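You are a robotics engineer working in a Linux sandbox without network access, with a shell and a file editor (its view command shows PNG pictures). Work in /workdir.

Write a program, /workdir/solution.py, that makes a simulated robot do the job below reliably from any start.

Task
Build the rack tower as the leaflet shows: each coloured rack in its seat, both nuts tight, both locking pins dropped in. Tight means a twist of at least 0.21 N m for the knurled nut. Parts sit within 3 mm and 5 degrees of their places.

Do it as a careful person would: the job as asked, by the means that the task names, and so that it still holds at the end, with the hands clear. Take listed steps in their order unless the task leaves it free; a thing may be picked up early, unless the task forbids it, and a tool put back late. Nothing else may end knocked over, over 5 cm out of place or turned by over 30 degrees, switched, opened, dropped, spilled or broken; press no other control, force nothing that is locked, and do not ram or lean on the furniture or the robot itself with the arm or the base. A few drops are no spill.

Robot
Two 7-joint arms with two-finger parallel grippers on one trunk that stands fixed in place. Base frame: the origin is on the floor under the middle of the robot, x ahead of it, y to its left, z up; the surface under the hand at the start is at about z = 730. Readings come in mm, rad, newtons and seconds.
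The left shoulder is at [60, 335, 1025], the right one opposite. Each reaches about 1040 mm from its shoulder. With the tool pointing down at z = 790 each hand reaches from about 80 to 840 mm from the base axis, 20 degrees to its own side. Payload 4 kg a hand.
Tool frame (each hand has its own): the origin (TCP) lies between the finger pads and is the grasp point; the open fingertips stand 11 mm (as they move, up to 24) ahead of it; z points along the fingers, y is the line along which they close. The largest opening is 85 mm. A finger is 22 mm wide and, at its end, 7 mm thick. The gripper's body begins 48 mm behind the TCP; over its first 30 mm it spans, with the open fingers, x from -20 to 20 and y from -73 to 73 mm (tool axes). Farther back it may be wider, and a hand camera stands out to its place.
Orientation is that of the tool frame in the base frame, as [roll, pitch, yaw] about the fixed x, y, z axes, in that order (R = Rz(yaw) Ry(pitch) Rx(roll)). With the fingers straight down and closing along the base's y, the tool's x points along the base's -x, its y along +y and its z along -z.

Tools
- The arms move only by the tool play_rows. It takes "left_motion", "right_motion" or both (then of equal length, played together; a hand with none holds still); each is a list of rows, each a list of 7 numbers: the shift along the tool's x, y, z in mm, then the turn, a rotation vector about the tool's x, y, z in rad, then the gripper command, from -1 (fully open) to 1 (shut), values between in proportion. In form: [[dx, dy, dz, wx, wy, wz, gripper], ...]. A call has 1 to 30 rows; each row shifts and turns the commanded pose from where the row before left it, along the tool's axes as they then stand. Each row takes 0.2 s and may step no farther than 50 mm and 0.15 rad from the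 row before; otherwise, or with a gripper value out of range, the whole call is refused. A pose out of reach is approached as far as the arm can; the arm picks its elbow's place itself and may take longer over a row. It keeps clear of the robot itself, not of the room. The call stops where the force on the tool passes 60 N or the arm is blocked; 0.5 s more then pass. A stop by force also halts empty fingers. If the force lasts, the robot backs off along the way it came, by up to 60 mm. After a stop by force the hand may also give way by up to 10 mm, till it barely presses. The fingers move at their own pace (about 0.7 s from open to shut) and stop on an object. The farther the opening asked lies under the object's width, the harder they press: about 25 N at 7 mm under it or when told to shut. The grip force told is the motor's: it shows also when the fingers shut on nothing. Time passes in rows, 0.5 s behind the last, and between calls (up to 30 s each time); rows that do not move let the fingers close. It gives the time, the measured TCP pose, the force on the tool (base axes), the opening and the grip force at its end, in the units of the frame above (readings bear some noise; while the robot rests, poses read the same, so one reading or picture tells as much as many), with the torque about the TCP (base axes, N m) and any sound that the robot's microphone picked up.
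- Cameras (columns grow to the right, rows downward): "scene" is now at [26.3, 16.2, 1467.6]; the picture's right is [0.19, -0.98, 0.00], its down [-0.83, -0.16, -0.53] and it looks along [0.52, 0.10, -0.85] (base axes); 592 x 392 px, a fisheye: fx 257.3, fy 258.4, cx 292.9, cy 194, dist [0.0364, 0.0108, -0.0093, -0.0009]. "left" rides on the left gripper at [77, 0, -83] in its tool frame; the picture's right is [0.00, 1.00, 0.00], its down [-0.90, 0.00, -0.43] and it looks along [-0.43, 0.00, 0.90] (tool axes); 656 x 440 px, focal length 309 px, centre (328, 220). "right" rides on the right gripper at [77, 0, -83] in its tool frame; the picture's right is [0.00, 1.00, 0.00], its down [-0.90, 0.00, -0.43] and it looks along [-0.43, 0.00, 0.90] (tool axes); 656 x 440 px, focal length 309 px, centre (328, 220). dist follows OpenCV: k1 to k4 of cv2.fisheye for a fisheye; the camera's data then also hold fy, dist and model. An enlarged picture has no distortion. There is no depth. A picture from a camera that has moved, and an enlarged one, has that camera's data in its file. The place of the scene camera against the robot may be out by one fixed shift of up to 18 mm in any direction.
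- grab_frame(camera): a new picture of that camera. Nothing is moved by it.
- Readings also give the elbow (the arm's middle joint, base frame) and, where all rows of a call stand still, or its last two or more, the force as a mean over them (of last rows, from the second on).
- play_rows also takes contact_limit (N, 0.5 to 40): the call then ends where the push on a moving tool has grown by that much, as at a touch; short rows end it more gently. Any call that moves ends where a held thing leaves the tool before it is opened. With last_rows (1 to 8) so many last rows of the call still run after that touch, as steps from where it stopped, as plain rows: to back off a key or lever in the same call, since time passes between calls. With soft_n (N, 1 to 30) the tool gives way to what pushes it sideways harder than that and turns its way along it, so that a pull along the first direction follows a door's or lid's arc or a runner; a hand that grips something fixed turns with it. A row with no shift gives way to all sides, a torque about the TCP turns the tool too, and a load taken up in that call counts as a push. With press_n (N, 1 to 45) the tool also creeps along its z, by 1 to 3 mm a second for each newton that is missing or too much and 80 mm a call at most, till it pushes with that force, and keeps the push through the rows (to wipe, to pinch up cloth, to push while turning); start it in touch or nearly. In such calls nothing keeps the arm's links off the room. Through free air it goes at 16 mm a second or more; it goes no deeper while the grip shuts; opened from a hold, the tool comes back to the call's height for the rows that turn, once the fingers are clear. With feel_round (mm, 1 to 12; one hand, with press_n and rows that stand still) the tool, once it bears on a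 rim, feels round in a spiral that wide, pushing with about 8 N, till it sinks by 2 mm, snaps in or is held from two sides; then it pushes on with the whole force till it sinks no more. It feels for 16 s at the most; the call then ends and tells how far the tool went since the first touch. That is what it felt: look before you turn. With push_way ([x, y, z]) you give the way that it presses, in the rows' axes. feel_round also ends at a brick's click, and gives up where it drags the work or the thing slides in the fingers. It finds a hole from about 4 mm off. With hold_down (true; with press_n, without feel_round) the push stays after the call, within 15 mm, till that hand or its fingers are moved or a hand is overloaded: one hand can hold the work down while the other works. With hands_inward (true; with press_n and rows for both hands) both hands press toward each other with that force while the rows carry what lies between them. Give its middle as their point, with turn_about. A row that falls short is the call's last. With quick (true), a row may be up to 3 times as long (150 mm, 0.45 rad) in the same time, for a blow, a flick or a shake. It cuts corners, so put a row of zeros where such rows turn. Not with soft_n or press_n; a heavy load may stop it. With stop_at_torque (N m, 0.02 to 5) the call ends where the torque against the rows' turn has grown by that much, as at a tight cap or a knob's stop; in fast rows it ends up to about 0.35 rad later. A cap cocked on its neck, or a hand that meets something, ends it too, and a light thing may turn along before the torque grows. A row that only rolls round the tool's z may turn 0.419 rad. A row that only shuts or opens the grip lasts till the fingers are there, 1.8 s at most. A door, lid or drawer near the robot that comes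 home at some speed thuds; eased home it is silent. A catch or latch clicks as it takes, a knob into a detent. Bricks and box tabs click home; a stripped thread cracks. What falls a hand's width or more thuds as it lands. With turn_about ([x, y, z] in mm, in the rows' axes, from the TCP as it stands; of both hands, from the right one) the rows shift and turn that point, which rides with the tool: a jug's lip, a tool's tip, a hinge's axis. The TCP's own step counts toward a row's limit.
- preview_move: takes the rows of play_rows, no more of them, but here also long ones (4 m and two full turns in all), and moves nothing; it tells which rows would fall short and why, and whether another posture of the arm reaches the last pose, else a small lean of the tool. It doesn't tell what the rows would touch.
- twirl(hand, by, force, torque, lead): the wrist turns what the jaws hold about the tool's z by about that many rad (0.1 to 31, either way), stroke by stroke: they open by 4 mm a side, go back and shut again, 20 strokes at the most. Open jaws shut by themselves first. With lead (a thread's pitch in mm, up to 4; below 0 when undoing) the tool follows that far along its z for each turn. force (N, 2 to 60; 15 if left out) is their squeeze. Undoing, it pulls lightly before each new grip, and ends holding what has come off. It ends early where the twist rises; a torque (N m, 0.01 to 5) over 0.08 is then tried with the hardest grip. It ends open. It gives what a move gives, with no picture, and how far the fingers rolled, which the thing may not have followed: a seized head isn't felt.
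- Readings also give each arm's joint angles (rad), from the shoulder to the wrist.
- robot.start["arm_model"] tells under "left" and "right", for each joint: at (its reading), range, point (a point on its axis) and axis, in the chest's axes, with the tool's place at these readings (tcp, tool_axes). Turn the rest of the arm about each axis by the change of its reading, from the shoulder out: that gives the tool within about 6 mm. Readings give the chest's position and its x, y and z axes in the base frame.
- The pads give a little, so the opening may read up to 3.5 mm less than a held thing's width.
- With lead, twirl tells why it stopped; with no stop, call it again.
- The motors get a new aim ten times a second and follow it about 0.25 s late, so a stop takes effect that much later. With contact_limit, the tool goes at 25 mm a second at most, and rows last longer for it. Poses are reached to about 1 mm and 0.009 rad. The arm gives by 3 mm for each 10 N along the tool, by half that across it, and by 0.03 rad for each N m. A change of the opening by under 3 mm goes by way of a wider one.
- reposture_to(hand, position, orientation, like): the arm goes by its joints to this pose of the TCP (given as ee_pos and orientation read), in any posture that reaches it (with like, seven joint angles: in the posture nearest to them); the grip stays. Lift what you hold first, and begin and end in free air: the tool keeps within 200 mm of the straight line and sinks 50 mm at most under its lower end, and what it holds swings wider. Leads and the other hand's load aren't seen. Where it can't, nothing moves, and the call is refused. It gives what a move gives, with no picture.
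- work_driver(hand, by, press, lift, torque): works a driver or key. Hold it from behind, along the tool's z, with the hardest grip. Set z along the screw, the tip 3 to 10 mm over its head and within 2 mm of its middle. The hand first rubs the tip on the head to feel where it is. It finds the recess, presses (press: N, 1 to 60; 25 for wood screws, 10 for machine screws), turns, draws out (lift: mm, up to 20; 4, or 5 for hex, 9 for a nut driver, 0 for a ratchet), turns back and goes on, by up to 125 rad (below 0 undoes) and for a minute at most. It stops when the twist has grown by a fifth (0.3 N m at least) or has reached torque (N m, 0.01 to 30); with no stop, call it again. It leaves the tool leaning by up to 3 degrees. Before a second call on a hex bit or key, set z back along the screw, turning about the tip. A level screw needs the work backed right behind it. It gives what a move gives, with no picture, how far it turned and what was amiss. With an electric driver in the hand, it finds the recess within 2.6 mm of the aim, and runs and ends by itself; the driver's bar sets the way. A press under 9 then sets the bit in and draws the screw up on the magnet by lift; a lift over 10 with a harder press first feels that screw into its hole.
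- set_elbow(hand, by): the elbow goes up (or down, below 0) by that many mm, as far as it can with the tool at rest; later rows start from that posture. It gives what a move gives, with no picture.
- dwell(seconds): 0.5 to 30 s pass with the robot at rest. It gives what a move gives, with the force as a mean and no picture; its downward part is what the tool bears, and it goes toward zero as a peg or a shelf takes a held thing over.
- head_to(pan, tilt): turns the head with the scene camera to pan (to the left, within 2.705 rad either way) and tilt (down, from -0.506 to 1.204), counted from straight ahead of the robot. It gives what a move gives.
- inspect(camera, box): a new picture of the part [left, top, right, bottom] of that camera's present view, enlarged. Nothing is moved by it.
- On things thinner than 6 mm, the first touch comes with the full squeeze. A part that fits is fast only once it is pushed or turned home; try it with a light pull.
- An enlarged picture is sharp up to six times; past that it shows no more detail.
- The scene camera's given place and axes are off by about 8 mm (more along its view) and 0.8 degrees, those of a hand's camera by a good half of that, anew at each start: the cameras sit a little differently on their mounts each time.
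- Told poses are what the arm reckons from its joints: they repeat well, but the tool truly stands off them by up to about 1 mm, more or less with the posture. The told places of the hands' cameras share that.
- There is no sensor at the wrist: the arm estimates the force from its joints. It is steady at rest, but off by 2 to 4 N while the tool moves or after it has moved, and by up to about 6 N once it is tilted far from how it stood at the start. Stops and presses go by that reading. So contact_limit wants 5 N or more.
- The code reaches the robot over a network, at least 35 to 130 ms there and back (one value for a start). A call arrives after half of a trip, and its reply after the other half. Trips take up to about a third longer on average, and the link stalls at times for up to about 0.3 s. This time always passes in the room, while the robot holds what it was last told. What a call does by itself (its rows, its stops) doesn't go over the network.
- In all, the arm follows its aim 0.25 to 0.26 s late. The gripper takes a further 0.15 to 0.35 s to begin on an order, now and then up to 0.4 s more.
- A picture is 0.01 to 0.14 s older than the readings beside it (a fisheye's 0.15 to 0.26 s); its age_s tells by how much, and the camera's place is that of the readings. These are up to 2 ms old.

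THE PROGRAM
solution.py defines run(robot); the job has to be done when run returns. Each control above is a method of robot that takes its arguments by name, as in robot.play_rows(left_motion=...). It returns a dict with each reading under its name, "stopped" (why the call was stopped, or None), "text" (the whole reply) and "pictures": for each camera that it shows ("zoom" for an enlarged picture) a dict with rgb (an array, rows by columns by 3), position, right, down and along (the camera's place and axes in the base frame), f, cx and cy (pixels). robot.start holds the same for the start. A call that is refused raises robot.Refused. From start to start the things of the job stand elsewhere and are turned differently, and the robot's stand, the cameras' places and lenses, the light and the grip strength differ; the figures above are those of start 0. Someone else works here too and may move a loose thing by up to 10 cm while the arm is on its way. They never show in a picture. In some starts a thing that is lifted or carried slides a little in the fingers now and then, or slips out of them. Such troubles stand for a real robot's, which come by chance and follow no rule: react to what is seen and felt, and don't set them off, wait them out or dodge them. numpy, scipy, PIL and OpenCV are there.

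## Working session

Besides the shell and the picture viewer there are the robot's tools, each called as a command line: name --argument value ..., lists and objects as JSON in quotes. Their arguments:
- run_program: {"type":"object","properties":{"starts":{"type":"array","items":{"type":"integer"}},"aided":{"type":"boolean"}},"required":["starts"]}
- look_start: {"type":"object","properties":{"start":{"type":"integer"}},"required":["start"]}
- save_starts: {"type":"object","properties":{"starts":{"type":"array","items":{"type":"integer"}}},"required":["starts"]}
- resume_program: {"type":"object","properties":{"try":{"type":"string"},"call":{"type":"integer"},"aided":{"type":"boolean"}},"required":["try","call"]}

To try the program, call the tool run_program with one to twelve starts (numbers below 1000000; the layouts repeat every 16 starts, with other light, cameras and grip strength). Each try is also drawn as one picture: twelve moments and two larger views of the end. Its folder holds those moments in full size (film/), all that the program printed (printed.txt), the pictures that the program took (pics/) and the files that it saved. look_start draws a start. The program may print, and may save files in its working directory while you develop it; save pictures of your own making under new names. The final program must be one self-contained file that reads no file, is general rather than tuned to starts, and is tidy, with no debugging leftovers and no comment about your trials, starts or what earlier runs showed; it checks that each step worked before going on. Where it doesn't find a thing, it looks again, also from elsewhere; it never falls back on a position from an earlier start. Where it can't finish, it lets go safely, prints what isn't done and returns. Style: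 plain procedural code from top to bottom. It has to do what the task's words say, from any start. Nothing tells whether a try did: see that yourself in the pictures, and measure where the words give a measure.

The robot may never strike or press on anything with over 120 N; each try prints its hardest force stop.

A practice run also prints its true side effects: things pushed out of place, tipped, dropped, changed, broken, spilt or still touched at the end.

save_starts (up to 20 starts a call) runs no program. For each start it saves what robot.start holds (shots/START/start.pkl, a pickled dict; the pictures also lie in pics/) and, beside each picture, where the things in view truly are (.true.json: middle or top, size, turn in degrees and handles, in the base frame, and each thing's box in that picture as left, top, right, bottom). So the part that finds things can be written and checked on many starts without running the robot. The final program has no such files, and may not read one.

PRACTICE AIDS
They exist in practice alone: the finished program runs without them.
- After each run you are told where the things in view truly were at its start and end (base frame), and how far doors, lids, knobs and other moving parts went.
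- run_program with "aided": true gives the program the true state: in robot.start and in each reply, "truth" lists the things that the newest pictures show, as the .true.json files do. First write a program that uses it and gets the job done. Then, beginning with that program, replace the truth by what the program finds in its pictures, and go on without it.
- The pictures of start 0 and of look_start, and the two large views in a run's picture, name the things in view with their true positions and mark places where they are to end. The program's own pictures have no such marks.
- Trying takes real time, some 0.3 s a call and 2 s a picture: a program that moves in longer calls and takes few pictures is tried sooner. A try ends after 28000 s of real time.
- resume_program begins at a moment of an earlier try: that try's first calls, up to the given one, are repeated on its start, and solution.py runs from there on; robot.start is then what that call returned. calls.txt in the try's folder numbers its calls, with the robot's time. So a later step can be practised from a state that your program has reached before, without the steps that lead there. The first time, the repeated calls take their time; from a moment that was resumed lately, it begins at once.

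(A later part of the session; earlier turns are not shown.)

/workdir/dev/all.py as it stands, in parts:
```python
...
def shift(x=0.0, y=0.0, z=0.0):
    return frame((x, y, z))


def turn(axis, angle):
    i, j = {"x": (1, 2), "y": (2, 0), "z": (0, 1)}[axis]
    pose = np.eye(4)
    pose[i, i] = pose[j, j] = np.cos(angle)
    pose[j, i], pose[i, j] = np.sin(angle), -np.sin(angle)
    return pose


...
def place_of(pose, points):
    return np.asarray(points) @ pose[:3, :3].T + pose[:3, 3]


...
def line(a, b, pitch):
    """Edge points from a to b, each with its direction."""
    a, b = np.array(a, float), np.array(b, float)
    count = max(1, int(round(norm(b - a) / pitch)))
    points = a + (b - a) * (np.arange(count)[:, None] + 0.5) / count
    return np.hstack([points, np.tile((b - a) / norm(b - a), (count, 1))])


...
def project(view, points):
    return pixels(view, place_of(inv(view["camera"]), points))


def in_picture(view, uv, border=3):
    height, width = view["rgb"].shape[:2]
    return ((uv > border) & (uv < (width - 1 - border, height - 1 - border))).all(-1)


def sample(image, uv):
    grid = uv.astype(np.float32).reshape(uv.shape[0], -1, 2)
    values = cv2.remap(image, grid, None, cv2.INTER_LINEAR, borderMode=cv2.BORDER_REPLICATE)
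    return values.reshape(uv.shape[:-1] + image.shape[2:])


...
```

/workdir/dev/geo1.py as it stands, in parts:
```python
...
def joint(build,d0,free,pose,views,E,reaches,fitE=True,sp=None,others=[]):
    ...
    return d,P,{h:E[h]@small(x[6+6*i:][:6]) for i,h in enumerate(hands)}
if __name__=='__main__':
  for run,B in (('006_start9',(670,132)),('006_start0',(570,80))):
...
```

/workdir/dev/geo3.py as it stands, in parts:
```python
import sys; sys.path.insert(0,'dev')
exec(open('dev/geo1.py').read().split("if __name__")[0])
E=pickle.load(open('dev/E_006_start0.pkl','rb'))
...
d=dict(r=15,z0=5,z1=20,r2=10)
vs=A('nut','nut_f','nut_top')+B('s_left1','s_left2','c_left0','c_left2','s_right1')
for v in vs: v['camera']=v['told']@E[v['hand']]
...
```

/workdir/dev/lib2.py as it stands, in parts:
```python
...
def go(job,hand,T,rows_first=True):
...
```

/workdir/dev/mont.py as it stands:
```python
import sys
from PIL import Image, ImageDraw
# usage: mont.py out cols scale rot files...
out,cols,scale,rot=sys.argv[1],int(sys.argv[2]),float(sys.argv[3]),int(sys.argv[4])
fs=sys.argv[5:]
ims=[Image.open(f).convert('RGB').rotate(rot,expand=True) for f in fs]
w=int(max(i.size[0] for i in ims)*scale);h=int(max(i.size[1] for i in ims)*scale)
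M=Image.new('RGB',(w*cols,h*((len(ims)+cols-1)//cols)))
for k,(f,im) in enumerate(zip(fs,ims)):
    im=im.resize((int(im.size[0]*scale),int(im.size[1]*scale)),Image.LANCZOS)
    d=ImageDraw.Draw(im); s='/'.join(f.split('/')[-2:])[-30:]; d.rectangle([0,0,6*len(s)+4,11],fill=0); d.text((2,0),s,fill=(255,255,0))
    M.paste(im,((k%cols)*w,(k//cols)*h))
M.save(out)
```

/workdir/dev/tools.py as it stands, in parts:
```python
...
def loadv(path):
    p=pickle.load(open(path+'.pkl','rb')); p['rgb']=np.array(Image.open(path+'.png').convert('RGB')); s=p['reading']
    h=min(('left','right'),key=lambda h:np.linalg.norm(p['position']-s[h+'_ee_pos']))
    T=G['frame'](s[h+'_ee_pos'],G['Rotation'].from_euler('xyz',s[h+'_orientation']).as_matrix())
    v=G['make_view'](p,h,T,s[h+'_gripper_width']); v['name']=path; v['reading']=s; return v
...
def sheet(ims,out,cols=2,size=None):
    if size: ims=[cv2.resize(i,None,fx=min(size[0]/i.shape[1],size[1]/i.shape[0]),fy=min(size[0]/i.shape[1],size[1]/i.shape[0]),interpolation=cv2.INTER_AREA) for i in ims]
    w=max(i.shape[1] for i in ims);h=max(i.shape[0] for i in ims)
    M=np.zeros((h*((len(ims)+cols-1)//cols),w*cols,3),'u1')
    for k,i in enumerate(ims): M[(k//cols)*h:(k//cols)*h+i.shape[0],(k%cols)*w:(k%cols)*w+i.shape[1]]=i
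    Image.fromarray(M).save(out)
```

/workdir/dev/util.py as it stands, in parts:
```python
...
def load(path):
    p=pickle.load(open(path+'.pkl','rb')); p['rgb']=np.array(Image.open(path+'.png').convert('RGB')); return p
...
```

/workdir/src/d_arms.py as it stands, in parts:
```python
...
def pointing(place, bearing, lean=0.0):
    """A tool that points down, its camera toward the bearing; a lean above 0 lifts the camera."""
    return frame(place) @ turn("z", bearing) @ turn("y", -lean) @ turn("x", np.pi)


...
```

run_program --starts '[8,9,10,11,12,13,14,15]' --aided true

```text
start 8: the program ran to its end; ended at 104 s after 73 calls; force stops 0; side effects: none; picture: runs/008_start8/film.png
truly, at the start (base frame, mm): blue half rack middle [350.0, -205.0, 758.0], turned 70.0 degrees; tower spacer middle [379.0, -82.0, 759.0], turned 85.0 degrees; red half rack middle [540.0, -120.0, 760.0], turned -90.0 degrees; tower spacer middle [323.0, -31.0, 751.0], turned -153.0 degrees; tower shelf middle [412.0, 380.0, 763.0], turned 85.0 degrees; yellow half rack middle [635.0, -120.0, 760.0], turned -90.0 degrees; tower spacer middle [689.0, 191.0, 759.0], turned 19.0 degrees; green half rack middle [477.0, -288.0, 760.0], turned -163.0 degrees; tower spacer middle [385.0, 180.0, 759.0], turned -145.0 degrees; tower shelf middle [544.0, 435.0, 763.0], turned 82.0 degrees; white half rack middle [731.0, -220.0, 756.0], turned -17.0 degrees; tower spacer middle [336.0, 274.0, 751.0], turned -174.0 degrees; pink half rack middle [445.0, -120.0, 760.0], turned -90.0 degrees; tower spacer middle [324.0, 72.0, 751.0], turned -45.0 degrees; tower top plate middle [704.0, 436.0, 759.0], turned 77.0 degrees; locking pin middle [594.0, -326.0, 831.0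], turned -90.0 degrees
truly, at the end (base frame, mm): blue half rack middle [350.0, -205.0, 758.0], turned 70.0 degrees; tower spacer middle [379.0, -82.0, 759.0], turned 85.0 degrees; red half rack middle [540.0, -120.0, 760.0], turned -90.0 degrees; tower spacer middle [323.0, -31.0, 751.0], turned -153.0 degrees; tower shelf middle [412.0, 380.0, 763.0], turned 85.0 degrees; yellow half rack middle [635.0, -120.0, 760.0], turned -90.0 degrees; tower spacer middle [689.0, 191.0, 759.0], turned 19.0 degrees; green half rack middle [477.0, -288.0, 760.0], turned -163.0 degrees; tower spacer middle [385.0, 180.0, 759.0], turned -145.0 degrees; tower shelf middle [544.0, 435.0, 763.0], turned 82.0 degrees; white half rack middle [731.0, -220.0, 756.0], turned -17.0 degrees; tower spacer middle [336.0, 274.0, 751.0], turned -174.0 degrees; pink half rack middle [445.0, -120.0, 760.0], turned -90.0 degrees; tower spacer middle [324.0, 72.0, 751.0], turned -45.0 degrees; tower top plate middle [704.0, 436.0, 759.0], turned 77.0 degrees; locking pin middle [594.0, -326.0, 831.0], turned -90.0 degrees

start 9: the program ran to its end; ended at 98 s after 72 calls; force stops 0; side effects: none; picture: runs/008_start9/film.png
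truly, at the start (base frame, mm): blue half rack middle [677.0, -186.0, 760.0], turned -5.0 degrees; tower spacer middle [434.0, 118.0, 751.0], turned -94.0 degrees; red half rack middle [640.0, -70.0, 760.0], turned -90.0 degrees; tower spacer middle [809.0, 317.0, 751.0], turned 167.0 degrees; tower shelf middle [531.0, 420.0, 763.0], turned -90.0 degrees; yellow half rack middle [457.0, -15.0, 760.0], turned 175.0 degrees; tower spacer middle [728.0, -88.0, 759.0], turned -121.0 degrees; green half rack middle [573.0, -242.0, 760.0], turned 51.0 degrees; tower spacer middle [469.0, -141.0, 759.0], turned -44.0 degrees; tower shelf middle [636.0, 420.0, 763.0], turned -90.0 degrees; white half rack middle [826.0, -152.0, 756.0], turned -77.0 degrees; tower spacer middle [472.0, 256.0, 759.0], turned -52.0 degrees; pink half rack middle [530.0, 126.0, 760.0], turned 84.0 degrees; tower spacer middle [788.0, 112.0, 759.0], turned 82.0 degrees; tower top plate middle [832.0, 480.0, 761.0], turned 161.0 degrees; locking pin middle [694.0, -274.0, 831.0], turned -90.0 degrees
truly, at the end (base frame, mm): blue half rack middle [677.0, -186.0, 760.0], turned -5.0 degrees; tower spacer middle [434.0, 118.0, 751.0], turned -94.0 degrees; red half rack middle [640.0, -70.0, 760.0], turned -90.0 degrees; tower spacer middle [809.0, 317.0, 751.0], turned 167.0 degrees; tower shelf middle [531.0, 420.0, 763.0], turned -90.0 degrees; yellow half rack middle [457.0, -15.0, 760.0], turned 175.0 degrees; tower spacer middle [728.0, -88.0, 759.0], turned -121.0 degrees; green half rack middle [573.0, -242.0, 760.0], turned 51.0 degrees; tower spacer middle [469.0, -141.0, 759.0], turned -44.0 degrees; tower shelf middle [636.0, 420.0, 763.0], turned -90.0 degrees; white half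 rack middle [826.0, -152.0, 756.0], turned -77.0 degrees; tower spacer middle [472.0, 256.0, 759.0], turned -52.0 degrees; pink half rack middle [530.0, 126.0, 760.0], turned 84.0 degrees; tower spacer middle [788.0, 112.0, 759.0], turned 82.0 degrees; tower top plate middle [832.0, 480.0, 761.0], turned 161.0 degrees; locking pin middle [694.0, -274.0, 831.0], turned -90.0 degrees

start 10: the program ran to its end; ended at 99 s after 72 calls; force stops 0; side effects: none; picture: runs/008_start10/film.png
truly, at the start (base frame, mm): blue half rack middle [482.0, -386.0, 760.0], turned -165.0 degrees; tower spacer middle [767.0, -100.0, 740.0], turned -94.0 degrees; red half rack middle [590.0, -170.0, 760.0], turned -90.0 degrees; tower spacer middle [508.0, 256.0, 759.0], turned -160.0 degrees; tower shelf middle [417.0, 263.0, 755.0], turned -93.0 degrees; yellow half rack middle [685.0, -170.0, 760.0], turned -90.0 degrees; tower spacer middle [394.0, -218.0, 751.0], turned -178.0 degrees; green half rack middle [620.0, -262.0, 760.0], turned -177.0 degrees; tower spacer middle [379.0, 16.0, 751.0], turned -49.0 degrees; tower shelf middle [586.0, 320.0, 763.0], turned -90.0 degrees; white half rack middle [724.0, -304.0, 760.0], turned -157.0 degrees; tower spacer middle [490.0, -198.0, 759.0], turned 81.0 degrees; pink half rack middle [427.0, -88.0, 760.0], turned 33.0 degrees; tower spacer middle [595.0, -373.0, 759.0], turned -53.0 degrees; tower top plate middle [785.0, 349.0, 756.0], turned -151.0 degrees; locking pin middle [644.0, -376.0, 831.0], turned -90.0 degrees
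truly, at the end (base frame, mm): blue half rack middle [482.0, -386.0, 760.0], turned -165.0 degrees; tower spacer middle [767.0, -100.0, 740.0], turned -94.0 degrees; red half rack middle [590.0, -170.0, 760.0], turned -90.0 degrees; tower spacer middle [508.0, 256.0, 759.0], turned -160.0 degrees; tower shelf middle [417.0, 263.0, 755.0], turned -93.0 degrees; yellow half rack middle [685.0, -170.0, 760.0], turned -90.0 degrees; tower spacer middle [394.0, -218.0, 751.0], turned -178.0 degrees; green half rack middle [620.0, -262.0, 760.0], turned -177.0 degrees; tower spacer middle [379.0, 16.0, 751.0], turned -49.0 degrees; tower shelf middle [586.0, 320.0, 763.0], turned -90.0 degrees; white half rack middle [724.0, -304.0, 760.0], turned -157.0 degrees; tower spacer middle [490.0, -198.0, 759.0], turned 81.0 degrees; pink half rack middle [427.0, -88.0, 760.0], turned 33.0 degrees; tower spacer middle [595.0, -373.0, 759.0], turned -53.0 degrees; tower top plate middle [785.0, 349.0, 756.0], turned -151.0 degrees; locking pin middle [644.0, -376.0, 831.0], turned -90.0 degrees

start 11: the program ran to its end; ended at 97 s after 72 calls; force stops 0; side effects: none; picture: runs/008_start11/film.png
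truly, at the start (base frame, mm): blue half rack middle [403.0, -277.0, 759.0], turned 174.0 degrees; tower spacer middle [382.0, 334.0, 740.0], turned 90.0 degrees; red half rack middle [544.0, -191.0, 760.0], turned -91.0 degrees; tower spacer middle [728.0, -35.0, 759.0], turned 57.0 degrees; tower shelf middle [481.0, 320.0, 763.0], turned -90.0 degrees; yellow half rack middle [863.0, -333.0, 752.0], turned 25.0 degrees; tower spacer middle [444.0, 124.0, 759.0], turned -114.0 degrees; green half rack middle [568.0, -387.0, 760.0], turned 44.0 degrees; tower spacer middle [379.0, 32.0, 740.0], turned 98.0 degrees; tower shelf middle [586.0, 320.0, 763.0], turned -90.0 degrees; white half rack middle [430.0, -361.0, 760.0], turned -168.0 degrees; tower spacer middle [737.0, -163.0, 759.0], turned 70.0 degrees; pink half rack middle [398.0, -55.0, 758.0], turned -17.0 degrees; tower spacer middle [475.0, -269.0, 759.0], turned 66.0 degrees; tower top plate middle [739.0, 385.0, 762.0], turned -92.0 degrees; locking pin middle [644.0, -376.0, 831.0], turned -90.0 degrees
truly, at the end (base frame, mm): blue half rack middle [403.0, -277.0, 759.0], turned 174.0 degrees; tower spacer middle [382.0, 334.0, 740.0], turned 90.0 degrees; red half rack middle [544.0, -191.0, 760.0], turned -91.0 degrees; tower spacer middle [728.0, -35.0, 759.0], turned 57.0 degrees; tower shelf middle [481.0, 320.0, 763.0], turned -90.0 degrees; yellow half rack middle [863.0, -333.0, 752.0], turned 25.0 degrees; tower spacer middle [444.0, 124.0, 759.0], turned -114.0 degrees; green half rack middle [568.0, -387.0, 760.0], turned 44.0 degrees; tower spacer middle [379.0, 32.0, 740.0], turned 98.0 degrees; tower shelf middle [586.0, 320.0, 763.0], turned -90.0 degrees; white half rack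 middle [430.0, -361.0, 760.0], turned -168.0 degrees; tower spacer middle [737.0, -163.0, 759.0], turned 70.0 degrees; pink half rack middle [398.0, -55.0, 758.0], turned -17.0 degrees; tower spacer middle [475.0, -269.0, 759.0], turned 66.0 degrees; tower top plate middle [739.0, 385.0, 762.0], turned -92.0 degrees; locking pin middle [644.0, -376.0, 831.0], turned -90.0 degrees

start 12: the program ran to its end; ended at 100 s after 73 calls; force stops 0; side effects: none; picture: runs/008_start12/film.png
truly, at the start (base frame, mm): blue half rack middle [720.0, -351.0, 757.0], turned -49.0 degrees; tower spacer middle [361.0, -100.0, 759.0], turned -144.0 degrees; red half rack middle [352.0, -190.0, 759.0], turned -142.0 degrees; tower spacer middle [685.0, -52.0, 759.0], turned -117.0 degrees; tower shelf middle [431.0, 270.0, 763.0], turned -90.0 degrees; yellow half rack middle [622.0, -215.0, 760.0], turned 103.0 degrees; tower spacer middle [340.0, 16.0, 751.0], turned 21.0 degrees; green half rack middle [524.0, -344.0, 760.0], turned 109.0 degrees; tower spacer middle [325.0, -28.0, 740.0], turned 96.0 degrees; tower shelf middle [536.0, 270.0, 763.0], turned -90.0 degrees; white half rack middle [422.0, -434.0, 760.0], turned 33.0 degrees; tower spacer middle [328.0, 128.0, 751.0], turned 8.0 degrees; pink half rack middle [364.0, -295.0, 760.0], turned -94.0 degrees; tower spacer middle [482.0, 43.0, 759.0], turned 173.0 degrees; tower top plate middle [658.0, 306.0, 766.0], turned 95.0 degrees; locking pin middle [594.0, -426.0, 831.0], turned -90.0 degrees
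truly, at the end (base frame, mm): blue half rack middle [720.0, -351.0, 757.0], turned -49.0 degrees; tower spacer middle [361.0, -100.0, 759.0], turned -144.0 degrees; red half rack middle [352.0, -190.0, 759.0], turned -142.0 degrees; tower spacer middle [685.0, -52.0, 759.0], turned -117.0 degrees; tower shelf middle [431.0, 270.0, 763.0], turned -90.0 degrees; yellow half rack middle [622.0, -215.0, 760.0], turned 103.0 degrees; tower spacer middle [340.0, 16.0, 751.0], turned 21.0 degrees; green half rack middle [524.0, -344.0, 760.0], turned 109.0 degrees; tower spacer middle [325.0, -28.0, 740.0], turned 96.0 degrees; tower shelf middle [536.0, 270.0, 763.0], turned -90.0 degrees; white half rack middle [422.0, -434.0, 760.0], turned 33.0 degrees; tower spacer middle [328.0, 128.0, 751.0], turned 8.0 degrees; pink half rack middle [364.0, -295.0, 760.0], turned -94.0 degrees; tower spacer middle [482.0, 43.0, 759.0], turned 173.0 degrees; tower top plate middle [658.0, 306.0, 766.0], turned 95.0 degrees; locking pin middle [594.0, -426.0, 831.0], turned -90.0 degrees

start 13: the program ran to its end; ended at 97 s after 72 calls; force stops 0; side effects: none; picture: runs/008_start13/film.png
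truly, at the start (base frame, mm): blue half rack middle [729.0, -306.0, 756.0], turned 145.0 degrees; tower spacer middle [343.0, 258.0, 751.0], turned 2.0 degrees; red half rack middle [394.0, -224.0, 760.0], turned -157.0 degrees; tower spacer middle [323.0, 212.0, 751.0], turned -132.0 degrees; tower shelf middle [431.0, 320.0, 763.0], turned -90.0 degrees; yellow half rack middle [635.0, -170.0, 760.0], turned -90.0 degrees; tower spacer middle [317.0, 55.0, 751.0], turned 127.0 degrees; green half rack middle [480.0, -354.0, 760.0], turned 119.0 degrees; tower spacer middle [729.0, -223.0, 740.0], turned 86.0 degrees; tower shelf middle [536.0, 320.0, 763.0], turned -90.0 degrees; white half rack middle [587.0, -284.0, 760.0], turned -148.0 degrees; tower spacer middle [369.0, 120.0, 759.0], turned 150.0 degrees; pink half rack middle [401.0, -91.0, 760.0], turned -93.0 degrees; tower spacer middle [668.0, 47.0, 759.0], turned 29.0 degrees; tower top plate middle [641.0, 320.0, 766.0], turned -90.0 degrees; locking pin middle [594.0, -376.0, 831.0], turned -90.0 degrees
truly, at the end (base frame, mm): blue half rack middle [729.0, -306.0, 756.0], turned 145.0 degrees; tower spacer middle [343.0, 258.0, 751.0], turned 2.0 degrees; red half rack middle [394.0, -224.0, 760.0], turned -157.0 degrees; tower spacer middle [323.0, 212.0, 751.0], turned -132.0 degrees; tower shelf middle [431.0, 320.0, 763.0], turned -90.0 degrees; yellow half rack middle [635.0, -170.0, 760.0], turned -90.0 degrees; tower spacer middle [317.0, 55.0, 751.0], turned 127.0 degrees; green half rack middle [480.0, -354.0, 760.0], turned 119.0 degrees; tower spacer middle [729.0, -223.0, 740.0], turned 86.0 degrees; tower shelf middle [536.0, 320.0, 763.0], turned -90.0 degrees; white half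 rack middle [587.0, -284.0, 760.0], turned -148.0 degrees; tower spacer middle [369.0, 120.0, 759.0], turned 150.0 degrees; pink half rack middle [401.0, -91.0, 760.0], turned -93.0 degrees; tower spacer middle [668.0, 47.0, 759.0], turned 29.0 degrees; tower top plate middle [641.0, 320.0, 766.0], turned -90.0 degrees; locking pin middle [594.0, -376.0, 831.0], turned -90.0 degrees

start 14: the program ran to its end; ended at 102 s after 72 calls; force stops 0; side effects: none; picture: runs/008_start14/film.png
truly, at the start (base frame, mm): blue half rack middle [415.0, -8.0, 760.0], turned -97.0 degrees; tower spacer middle [732.0, 185.0, 759.0], turned 16.0 degrees; red half rack middle [590.0, -74.0, 760.0], turned 22.0 degrees; tower spacer middle [370.0, 327.0, 751.0], turned -156.0 degrees; tower shelf middle [462.0, 526.0, 763.0], turned 86.0 degrees; yellow half rack middle [789.0, -160.0, 755.0], turned 154.0 degrees; tower spacer middle [373.0, 260.0, 751.0], turned -103.0 degrees; green half rack middle [420.0, -200.0, 760.0], turned -107.0 degrees; tower spacer middle [702.0, 23.0, 759.0], turned -159.0 degrees; tower shelf middle [586.0, 470.0, 763.0], turned -90.0 degrees; white half rack middle [576.0, -193.0, 760.0], turned -53.0 degrees; tower spacer middle [779.0, -83.0, 740.0], turned -97.0 degrees; pink half rack middle [495.0, -20.0, 760.0], turned -90.0 degrees; tower spacer middle [421.0, 226.0, 759.0], turned -178.0 degrees; tower top plate middle [691.0, 470.0, 766.0], turned -90.0 degrees; locking pin middle [644.0, -226.0, 831.0], turned -90.0 degrees
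truly, at the end (base frame, mm): blue half rack middle [415.0, -8.0, 760.0], turned -97.0 degrees; tower spacer middle [732.0, 185.0, 759.0], turned 16.0 degrees; red half rack middle [590.0, -74.0, 760.0], turned 22.0 degrees; tower spacer middle [370.0, 327.0, 751.0], turned -156.0 degrees; tower shelf middle [462.0, 526.0, 763.0], turned 86.0 degrees; yellow half rack middle [789.0, -160.0, 755.0], turned 154.0 degrees; tower spacer middle [373.0, 260.0, 751.0], turned -103.0 degrees; green half rack middle [420.0, -200.0, 760.0], turned -107.0 degrees; tower spacer middle [702.0, 23.0, 759.0], turned -159.0 degrees; tower shelf middle [586.0, 470.0, 763.0], turned -90.0 degrees; white half rack middle [576.0, -193.0, 760.0], turned -53.0 degrees; tower spacer middle [779.0, -83.0, 740.0], turned -97.0 degrees; pink half rack middle [495.0, -20.0, 760.0], turned -90.0 degrees; tower spacer middle [421.0, 226.0, 759.0], turned -178.0 degrees; tower top plate middle [691.0, 470.0, 766.0], turned -90.0 degrees; locking pin middle [644.0, -226.0, 831.0], turned -90.0 degrees

start 15: the program ran to its end; ended at 101 s after 73 calls; force stops 0; side effects: none; picture: runs/008_start15/film.png
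truly, at the start (base frame, mm): blue half rack middle [554.0, -133.0, 760.0], turned 28.0 degrees; tower spacer middle [720.0, 445.0, 751.0], turned 77.0 degrees; red half rack middle [680.0, 89.0, 760.0], turned -81.0 degrees; tower spacer middle [328.0, 399.0, 751.0], turned -105.0 degrees; tower shelf middle [418.0, 433.0, 763.0], turned -87.0 degrees; yellow half rack middle [574.0, -9.0, 760.0], turned 157.0 degrees; tower spacer middle [723.0, -27.0, 740.0], turned 98.0 degrees; green half rack middle [393.0, -32.0, 760.0], turned -116.0 degrees; tower spacer middle [390.0, 82.0, 759.0], turned -97.0 degrees; tower shelf middle [536.0, 470.0, 763.0], turned -90.0 degrees; white half rack middle [673.0, -141.0, 760.0], turned -36.0 degrees; tower spacer middle [425.0, 225.0, 759.0], turned -140.0 degrees; pink half rack middle [453.0, -240.0, 760.0], turned -104.0 degrees; tower spacer middle [339.0, 112.0, 751.0], turned -1.0 degrees; tower top plate middle [641.0, 470.0, 766.0], turned -90.0 degrees; locking pin middle [594.0, -226.0, 831.0], turned -90.0 degrees
truly, at the end (base frame, mm): blue half rack middle [554.0, -133.0, 760.0], turned 28.0 degrees; tower spacer middle [720.0, 445.0, 751.0], turned 77.0 degrees; red half rack middle [680.0, 89.0, 760.0], turned -81.0 degrees; tower spacer middle [328.0, 399.0, 751.0], turned -105.0 degrees; tower shelf middle [418.0, 433.0, 763.0], turned -87.0 degrees; yellow half rack middle [574.0, -9.0, 760.0], turned 157.0 degrees; tower spacer middle [723.0, -27.0, 740.0], turned 98.0 degrees; green half rack middle [393.0, -32.0, 760.0], turned -116.0 degrees; tower spacer middle [390.0, 82.0, 759.0], turned -97.0 degrees; tower shelf middle [536.0, 470.0, 763.0], turned -90.0 degrees; white half rack middle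 [673.0, -141.0, 760.0], turned -36.0 degrees; tower spacer middle [425.0, 225.0, 759.0], turned -140.0 degrees; pink half rack middle [453.0, -240.0, 760.0], turned -104.0 degrees; tower spacer middle [339.0, 112.0, 751.0], turned -1.0 degrees; tower top plate middle [641.0, 470.0, 766.0], turned -90.0 degrees; locking pin middle [594.0, -226.0, 831.0], turned -90.0 degrees
```

```bash
cd /workdir; grep -c . runs/00[78]*/printed.txt | grep -v ':0'; grep -h P runs/00[78]*/log.txt | head; python3 dev/mont.py view/a.png 4 0.7 180 runs/008_start11/s_*.png runs/008_start11/c_*.png
```

```text
(no output)
```

View /workdir/view/a.png

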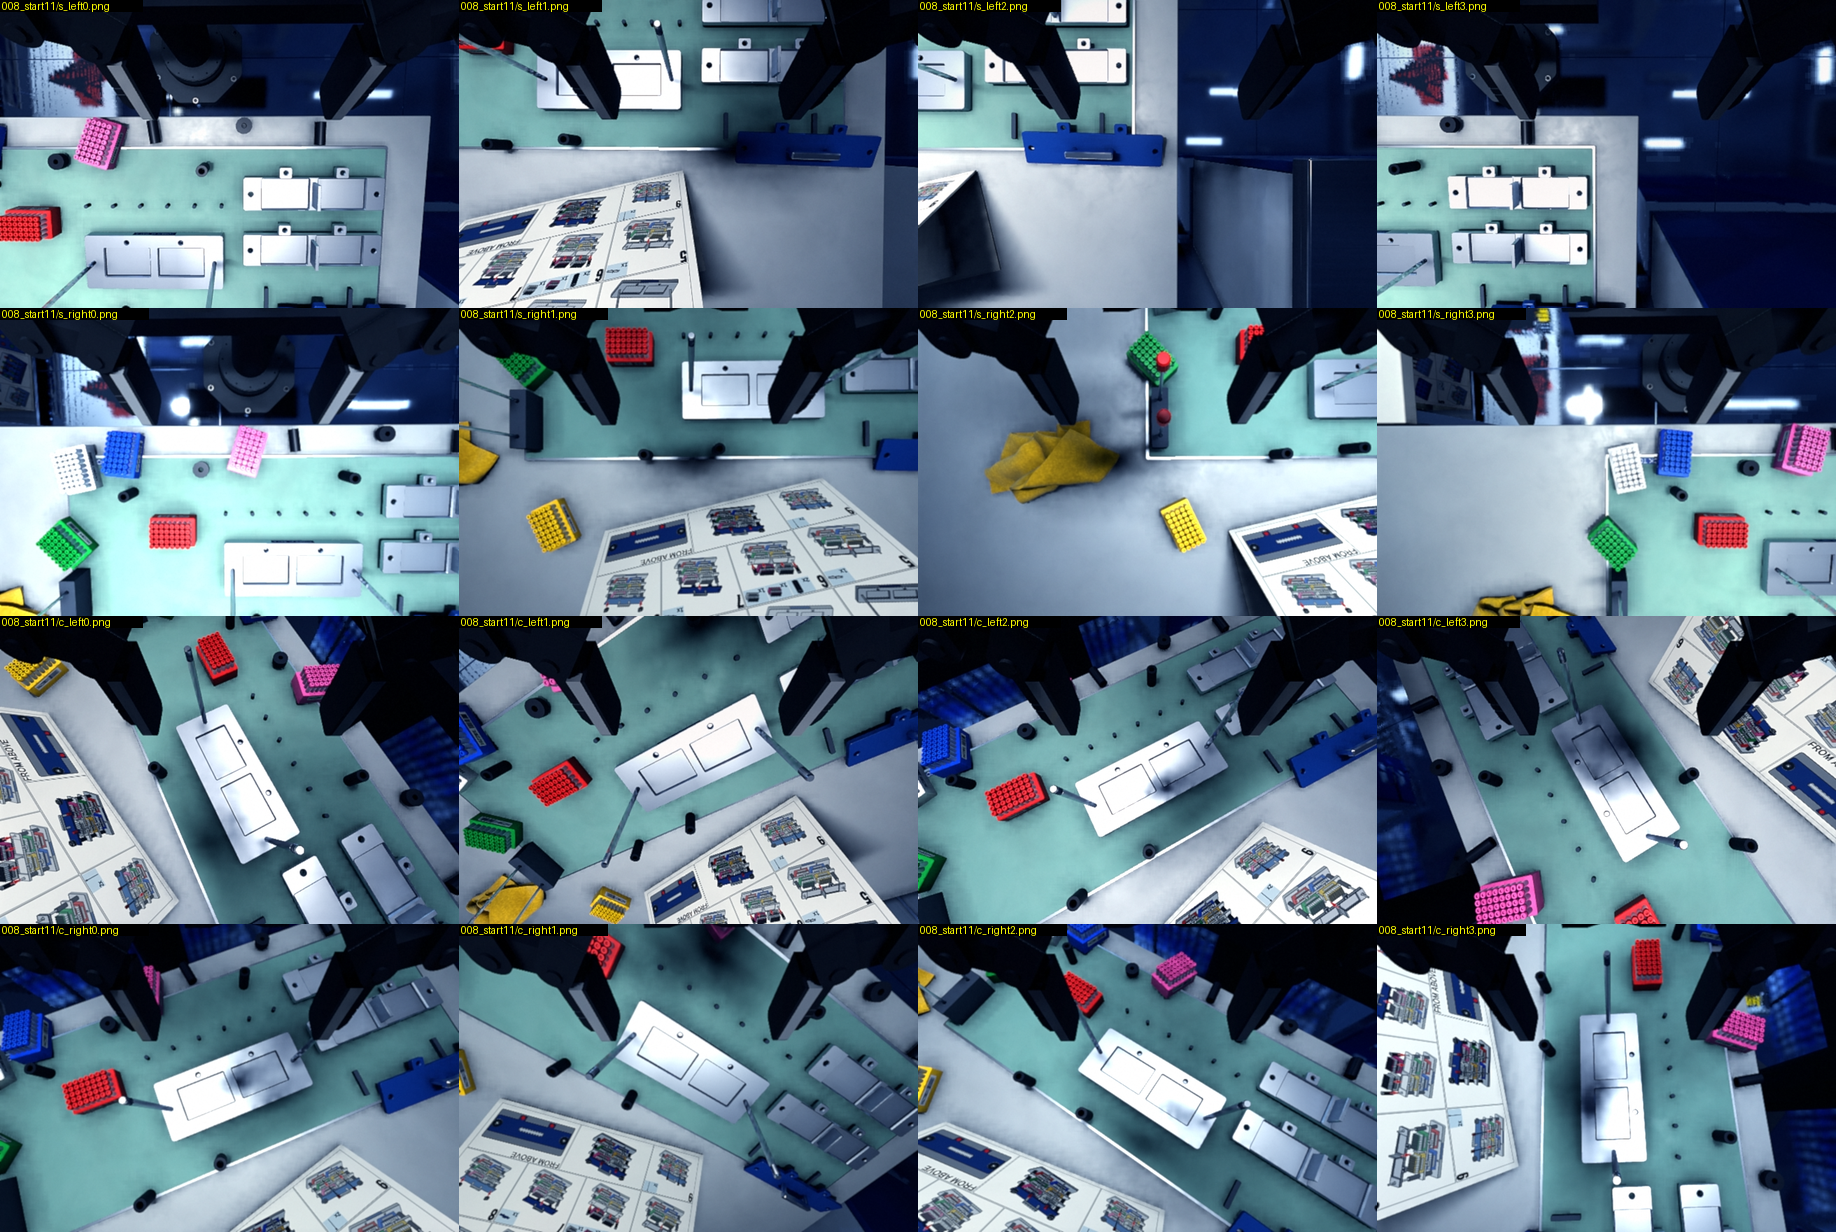

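```bash
cd /workdir
cat > dev/leaf1.py <<'E'
import sys; sys.path.insert(0,'dev')
exec(open('dev/geo1.py').read().split("if __name__")[0])
def run_of(s): return f'runs/00{7+(s>7)}_start{s}'
def views_of(s): return [loadv(f[:-4]) for f in sorted(glob.glob(run_of(s)+'/[cs]_*.pkl'))]
def ortho(v,P):
    uv=project(v,P); return sample(v['rgb'],uv)*in_picture(v,uv,0)[...,None]
def grid(im,x1,y1,res,step=50):
    im=np.ascontiguousarray(im.clip(0,255).astype('u1'))
    for i in range(0,im.shape[0],int(step/res)):
        cv2.line(im,(0,i),(12,i),(255,255,0)); cv2.putText(im,str(int(x1-i*res)),(14,i+4),0,0.4,(255,0,0))
    for j in range(0,im.shape[1],int(step/res)):
        cv2.line(im,(j,0),(j,12),(255,255,0)); cv2.putText(im,str(int(y1-j*res)),(j-10,24),0,0.4,(255,0,0))
    return im
if __name__=='__main__':
    s=11
    B,truth=pickle.load(open(run_of(s)+'/truth.pkl','rb')); views=views_of(s)
    d=dict(d0,bz=16.2,rr=3.7,rh=180.7,px=29.4,py=43.8,hr=4.85)
    E={h:np.eye(4) for h in ('left','right')}
    d,P,E=joint(base,d,['rr'],shift(B[0],B[1],738),views,E,[10,8,6,4,3,2,1.5],sp=[20,20,3,1e-4,1e-4,.05])
    V={os.path.basename(v['name']):v for v in views}
    from scipy.optimize import minimize
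    def plane(p):
        return shift(p[0],30,730)@turn('z',p[1])@turn('y',p[2])
    A,Bv=np.meshgrid(np.arange(150,10,-1.),np.arange(120,-120,-1.),indexing='ij'); Q=np.stack([0*A,Bv,A],-1)
    def cost(p,blur):
        ims=[cv2.GaussianBlur(ortho(V[n],place_of(plane(p),Q)).mean(2),(0,0),blur) for n in ('s_left1','s_right1','c_right1')]
        ok=(ims[0]>5)&(ims[1]>5)&(ims[2]>5); C=np.corrcoef([i[ok] for i in ims]); return -C[0,1]-C[0,2]-C[1,2]
    best=min(((cost([x,y,l],5),x,y,l) for x in range(760,840,10) for y in (-.2,-.1,0,.1,.2) for l in (.3,.45,.6,.75)))
    p=best[1:]
    for b in (3,1): p=minimize(cost,p,args=(b,),method='Nelder-Mead').x
    print(best,p,np.degrees(p[1:]),cost(p,1))
    A,Bv=np.meshgrid(np.arange(350,-30,-1.),np.arange(250,-300,-1.),indexing='ij'); Q=np.stack([0*A,Bv,A],-1)
    sheet([grid(ortho(V[n],place_of(plane(p),Q)),350,250,1) for n in ('s_left1','s_right1','c_right1','c_left0')],'view/a.png',2)
E
python3 dev/leaf1.py
```

```text
{'rr': 3.51}
pose [619.83   30.464 737.925] [-0.001  0.005  0.041] support [0.96 0.94 0.92 0.92 0.95 0.86 0.96 0.89 0.83 0.89 0.74 0.71 0.77 0.89 0.71 0.7 ]
E [ 5.032  4.536  2.217  0.013  0.008 -0.003] [ 1.624  0.565 -3.973  0.     0.011  0.005]
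view rms [0.279 0.14  0.352 1.17  1.057 0.649]
(np.float64(-2.8964381431292034), 800, 0.2, 0.6) [808.633   0.234   0.528] [13.413 30.231] -2.9668962333128666
```

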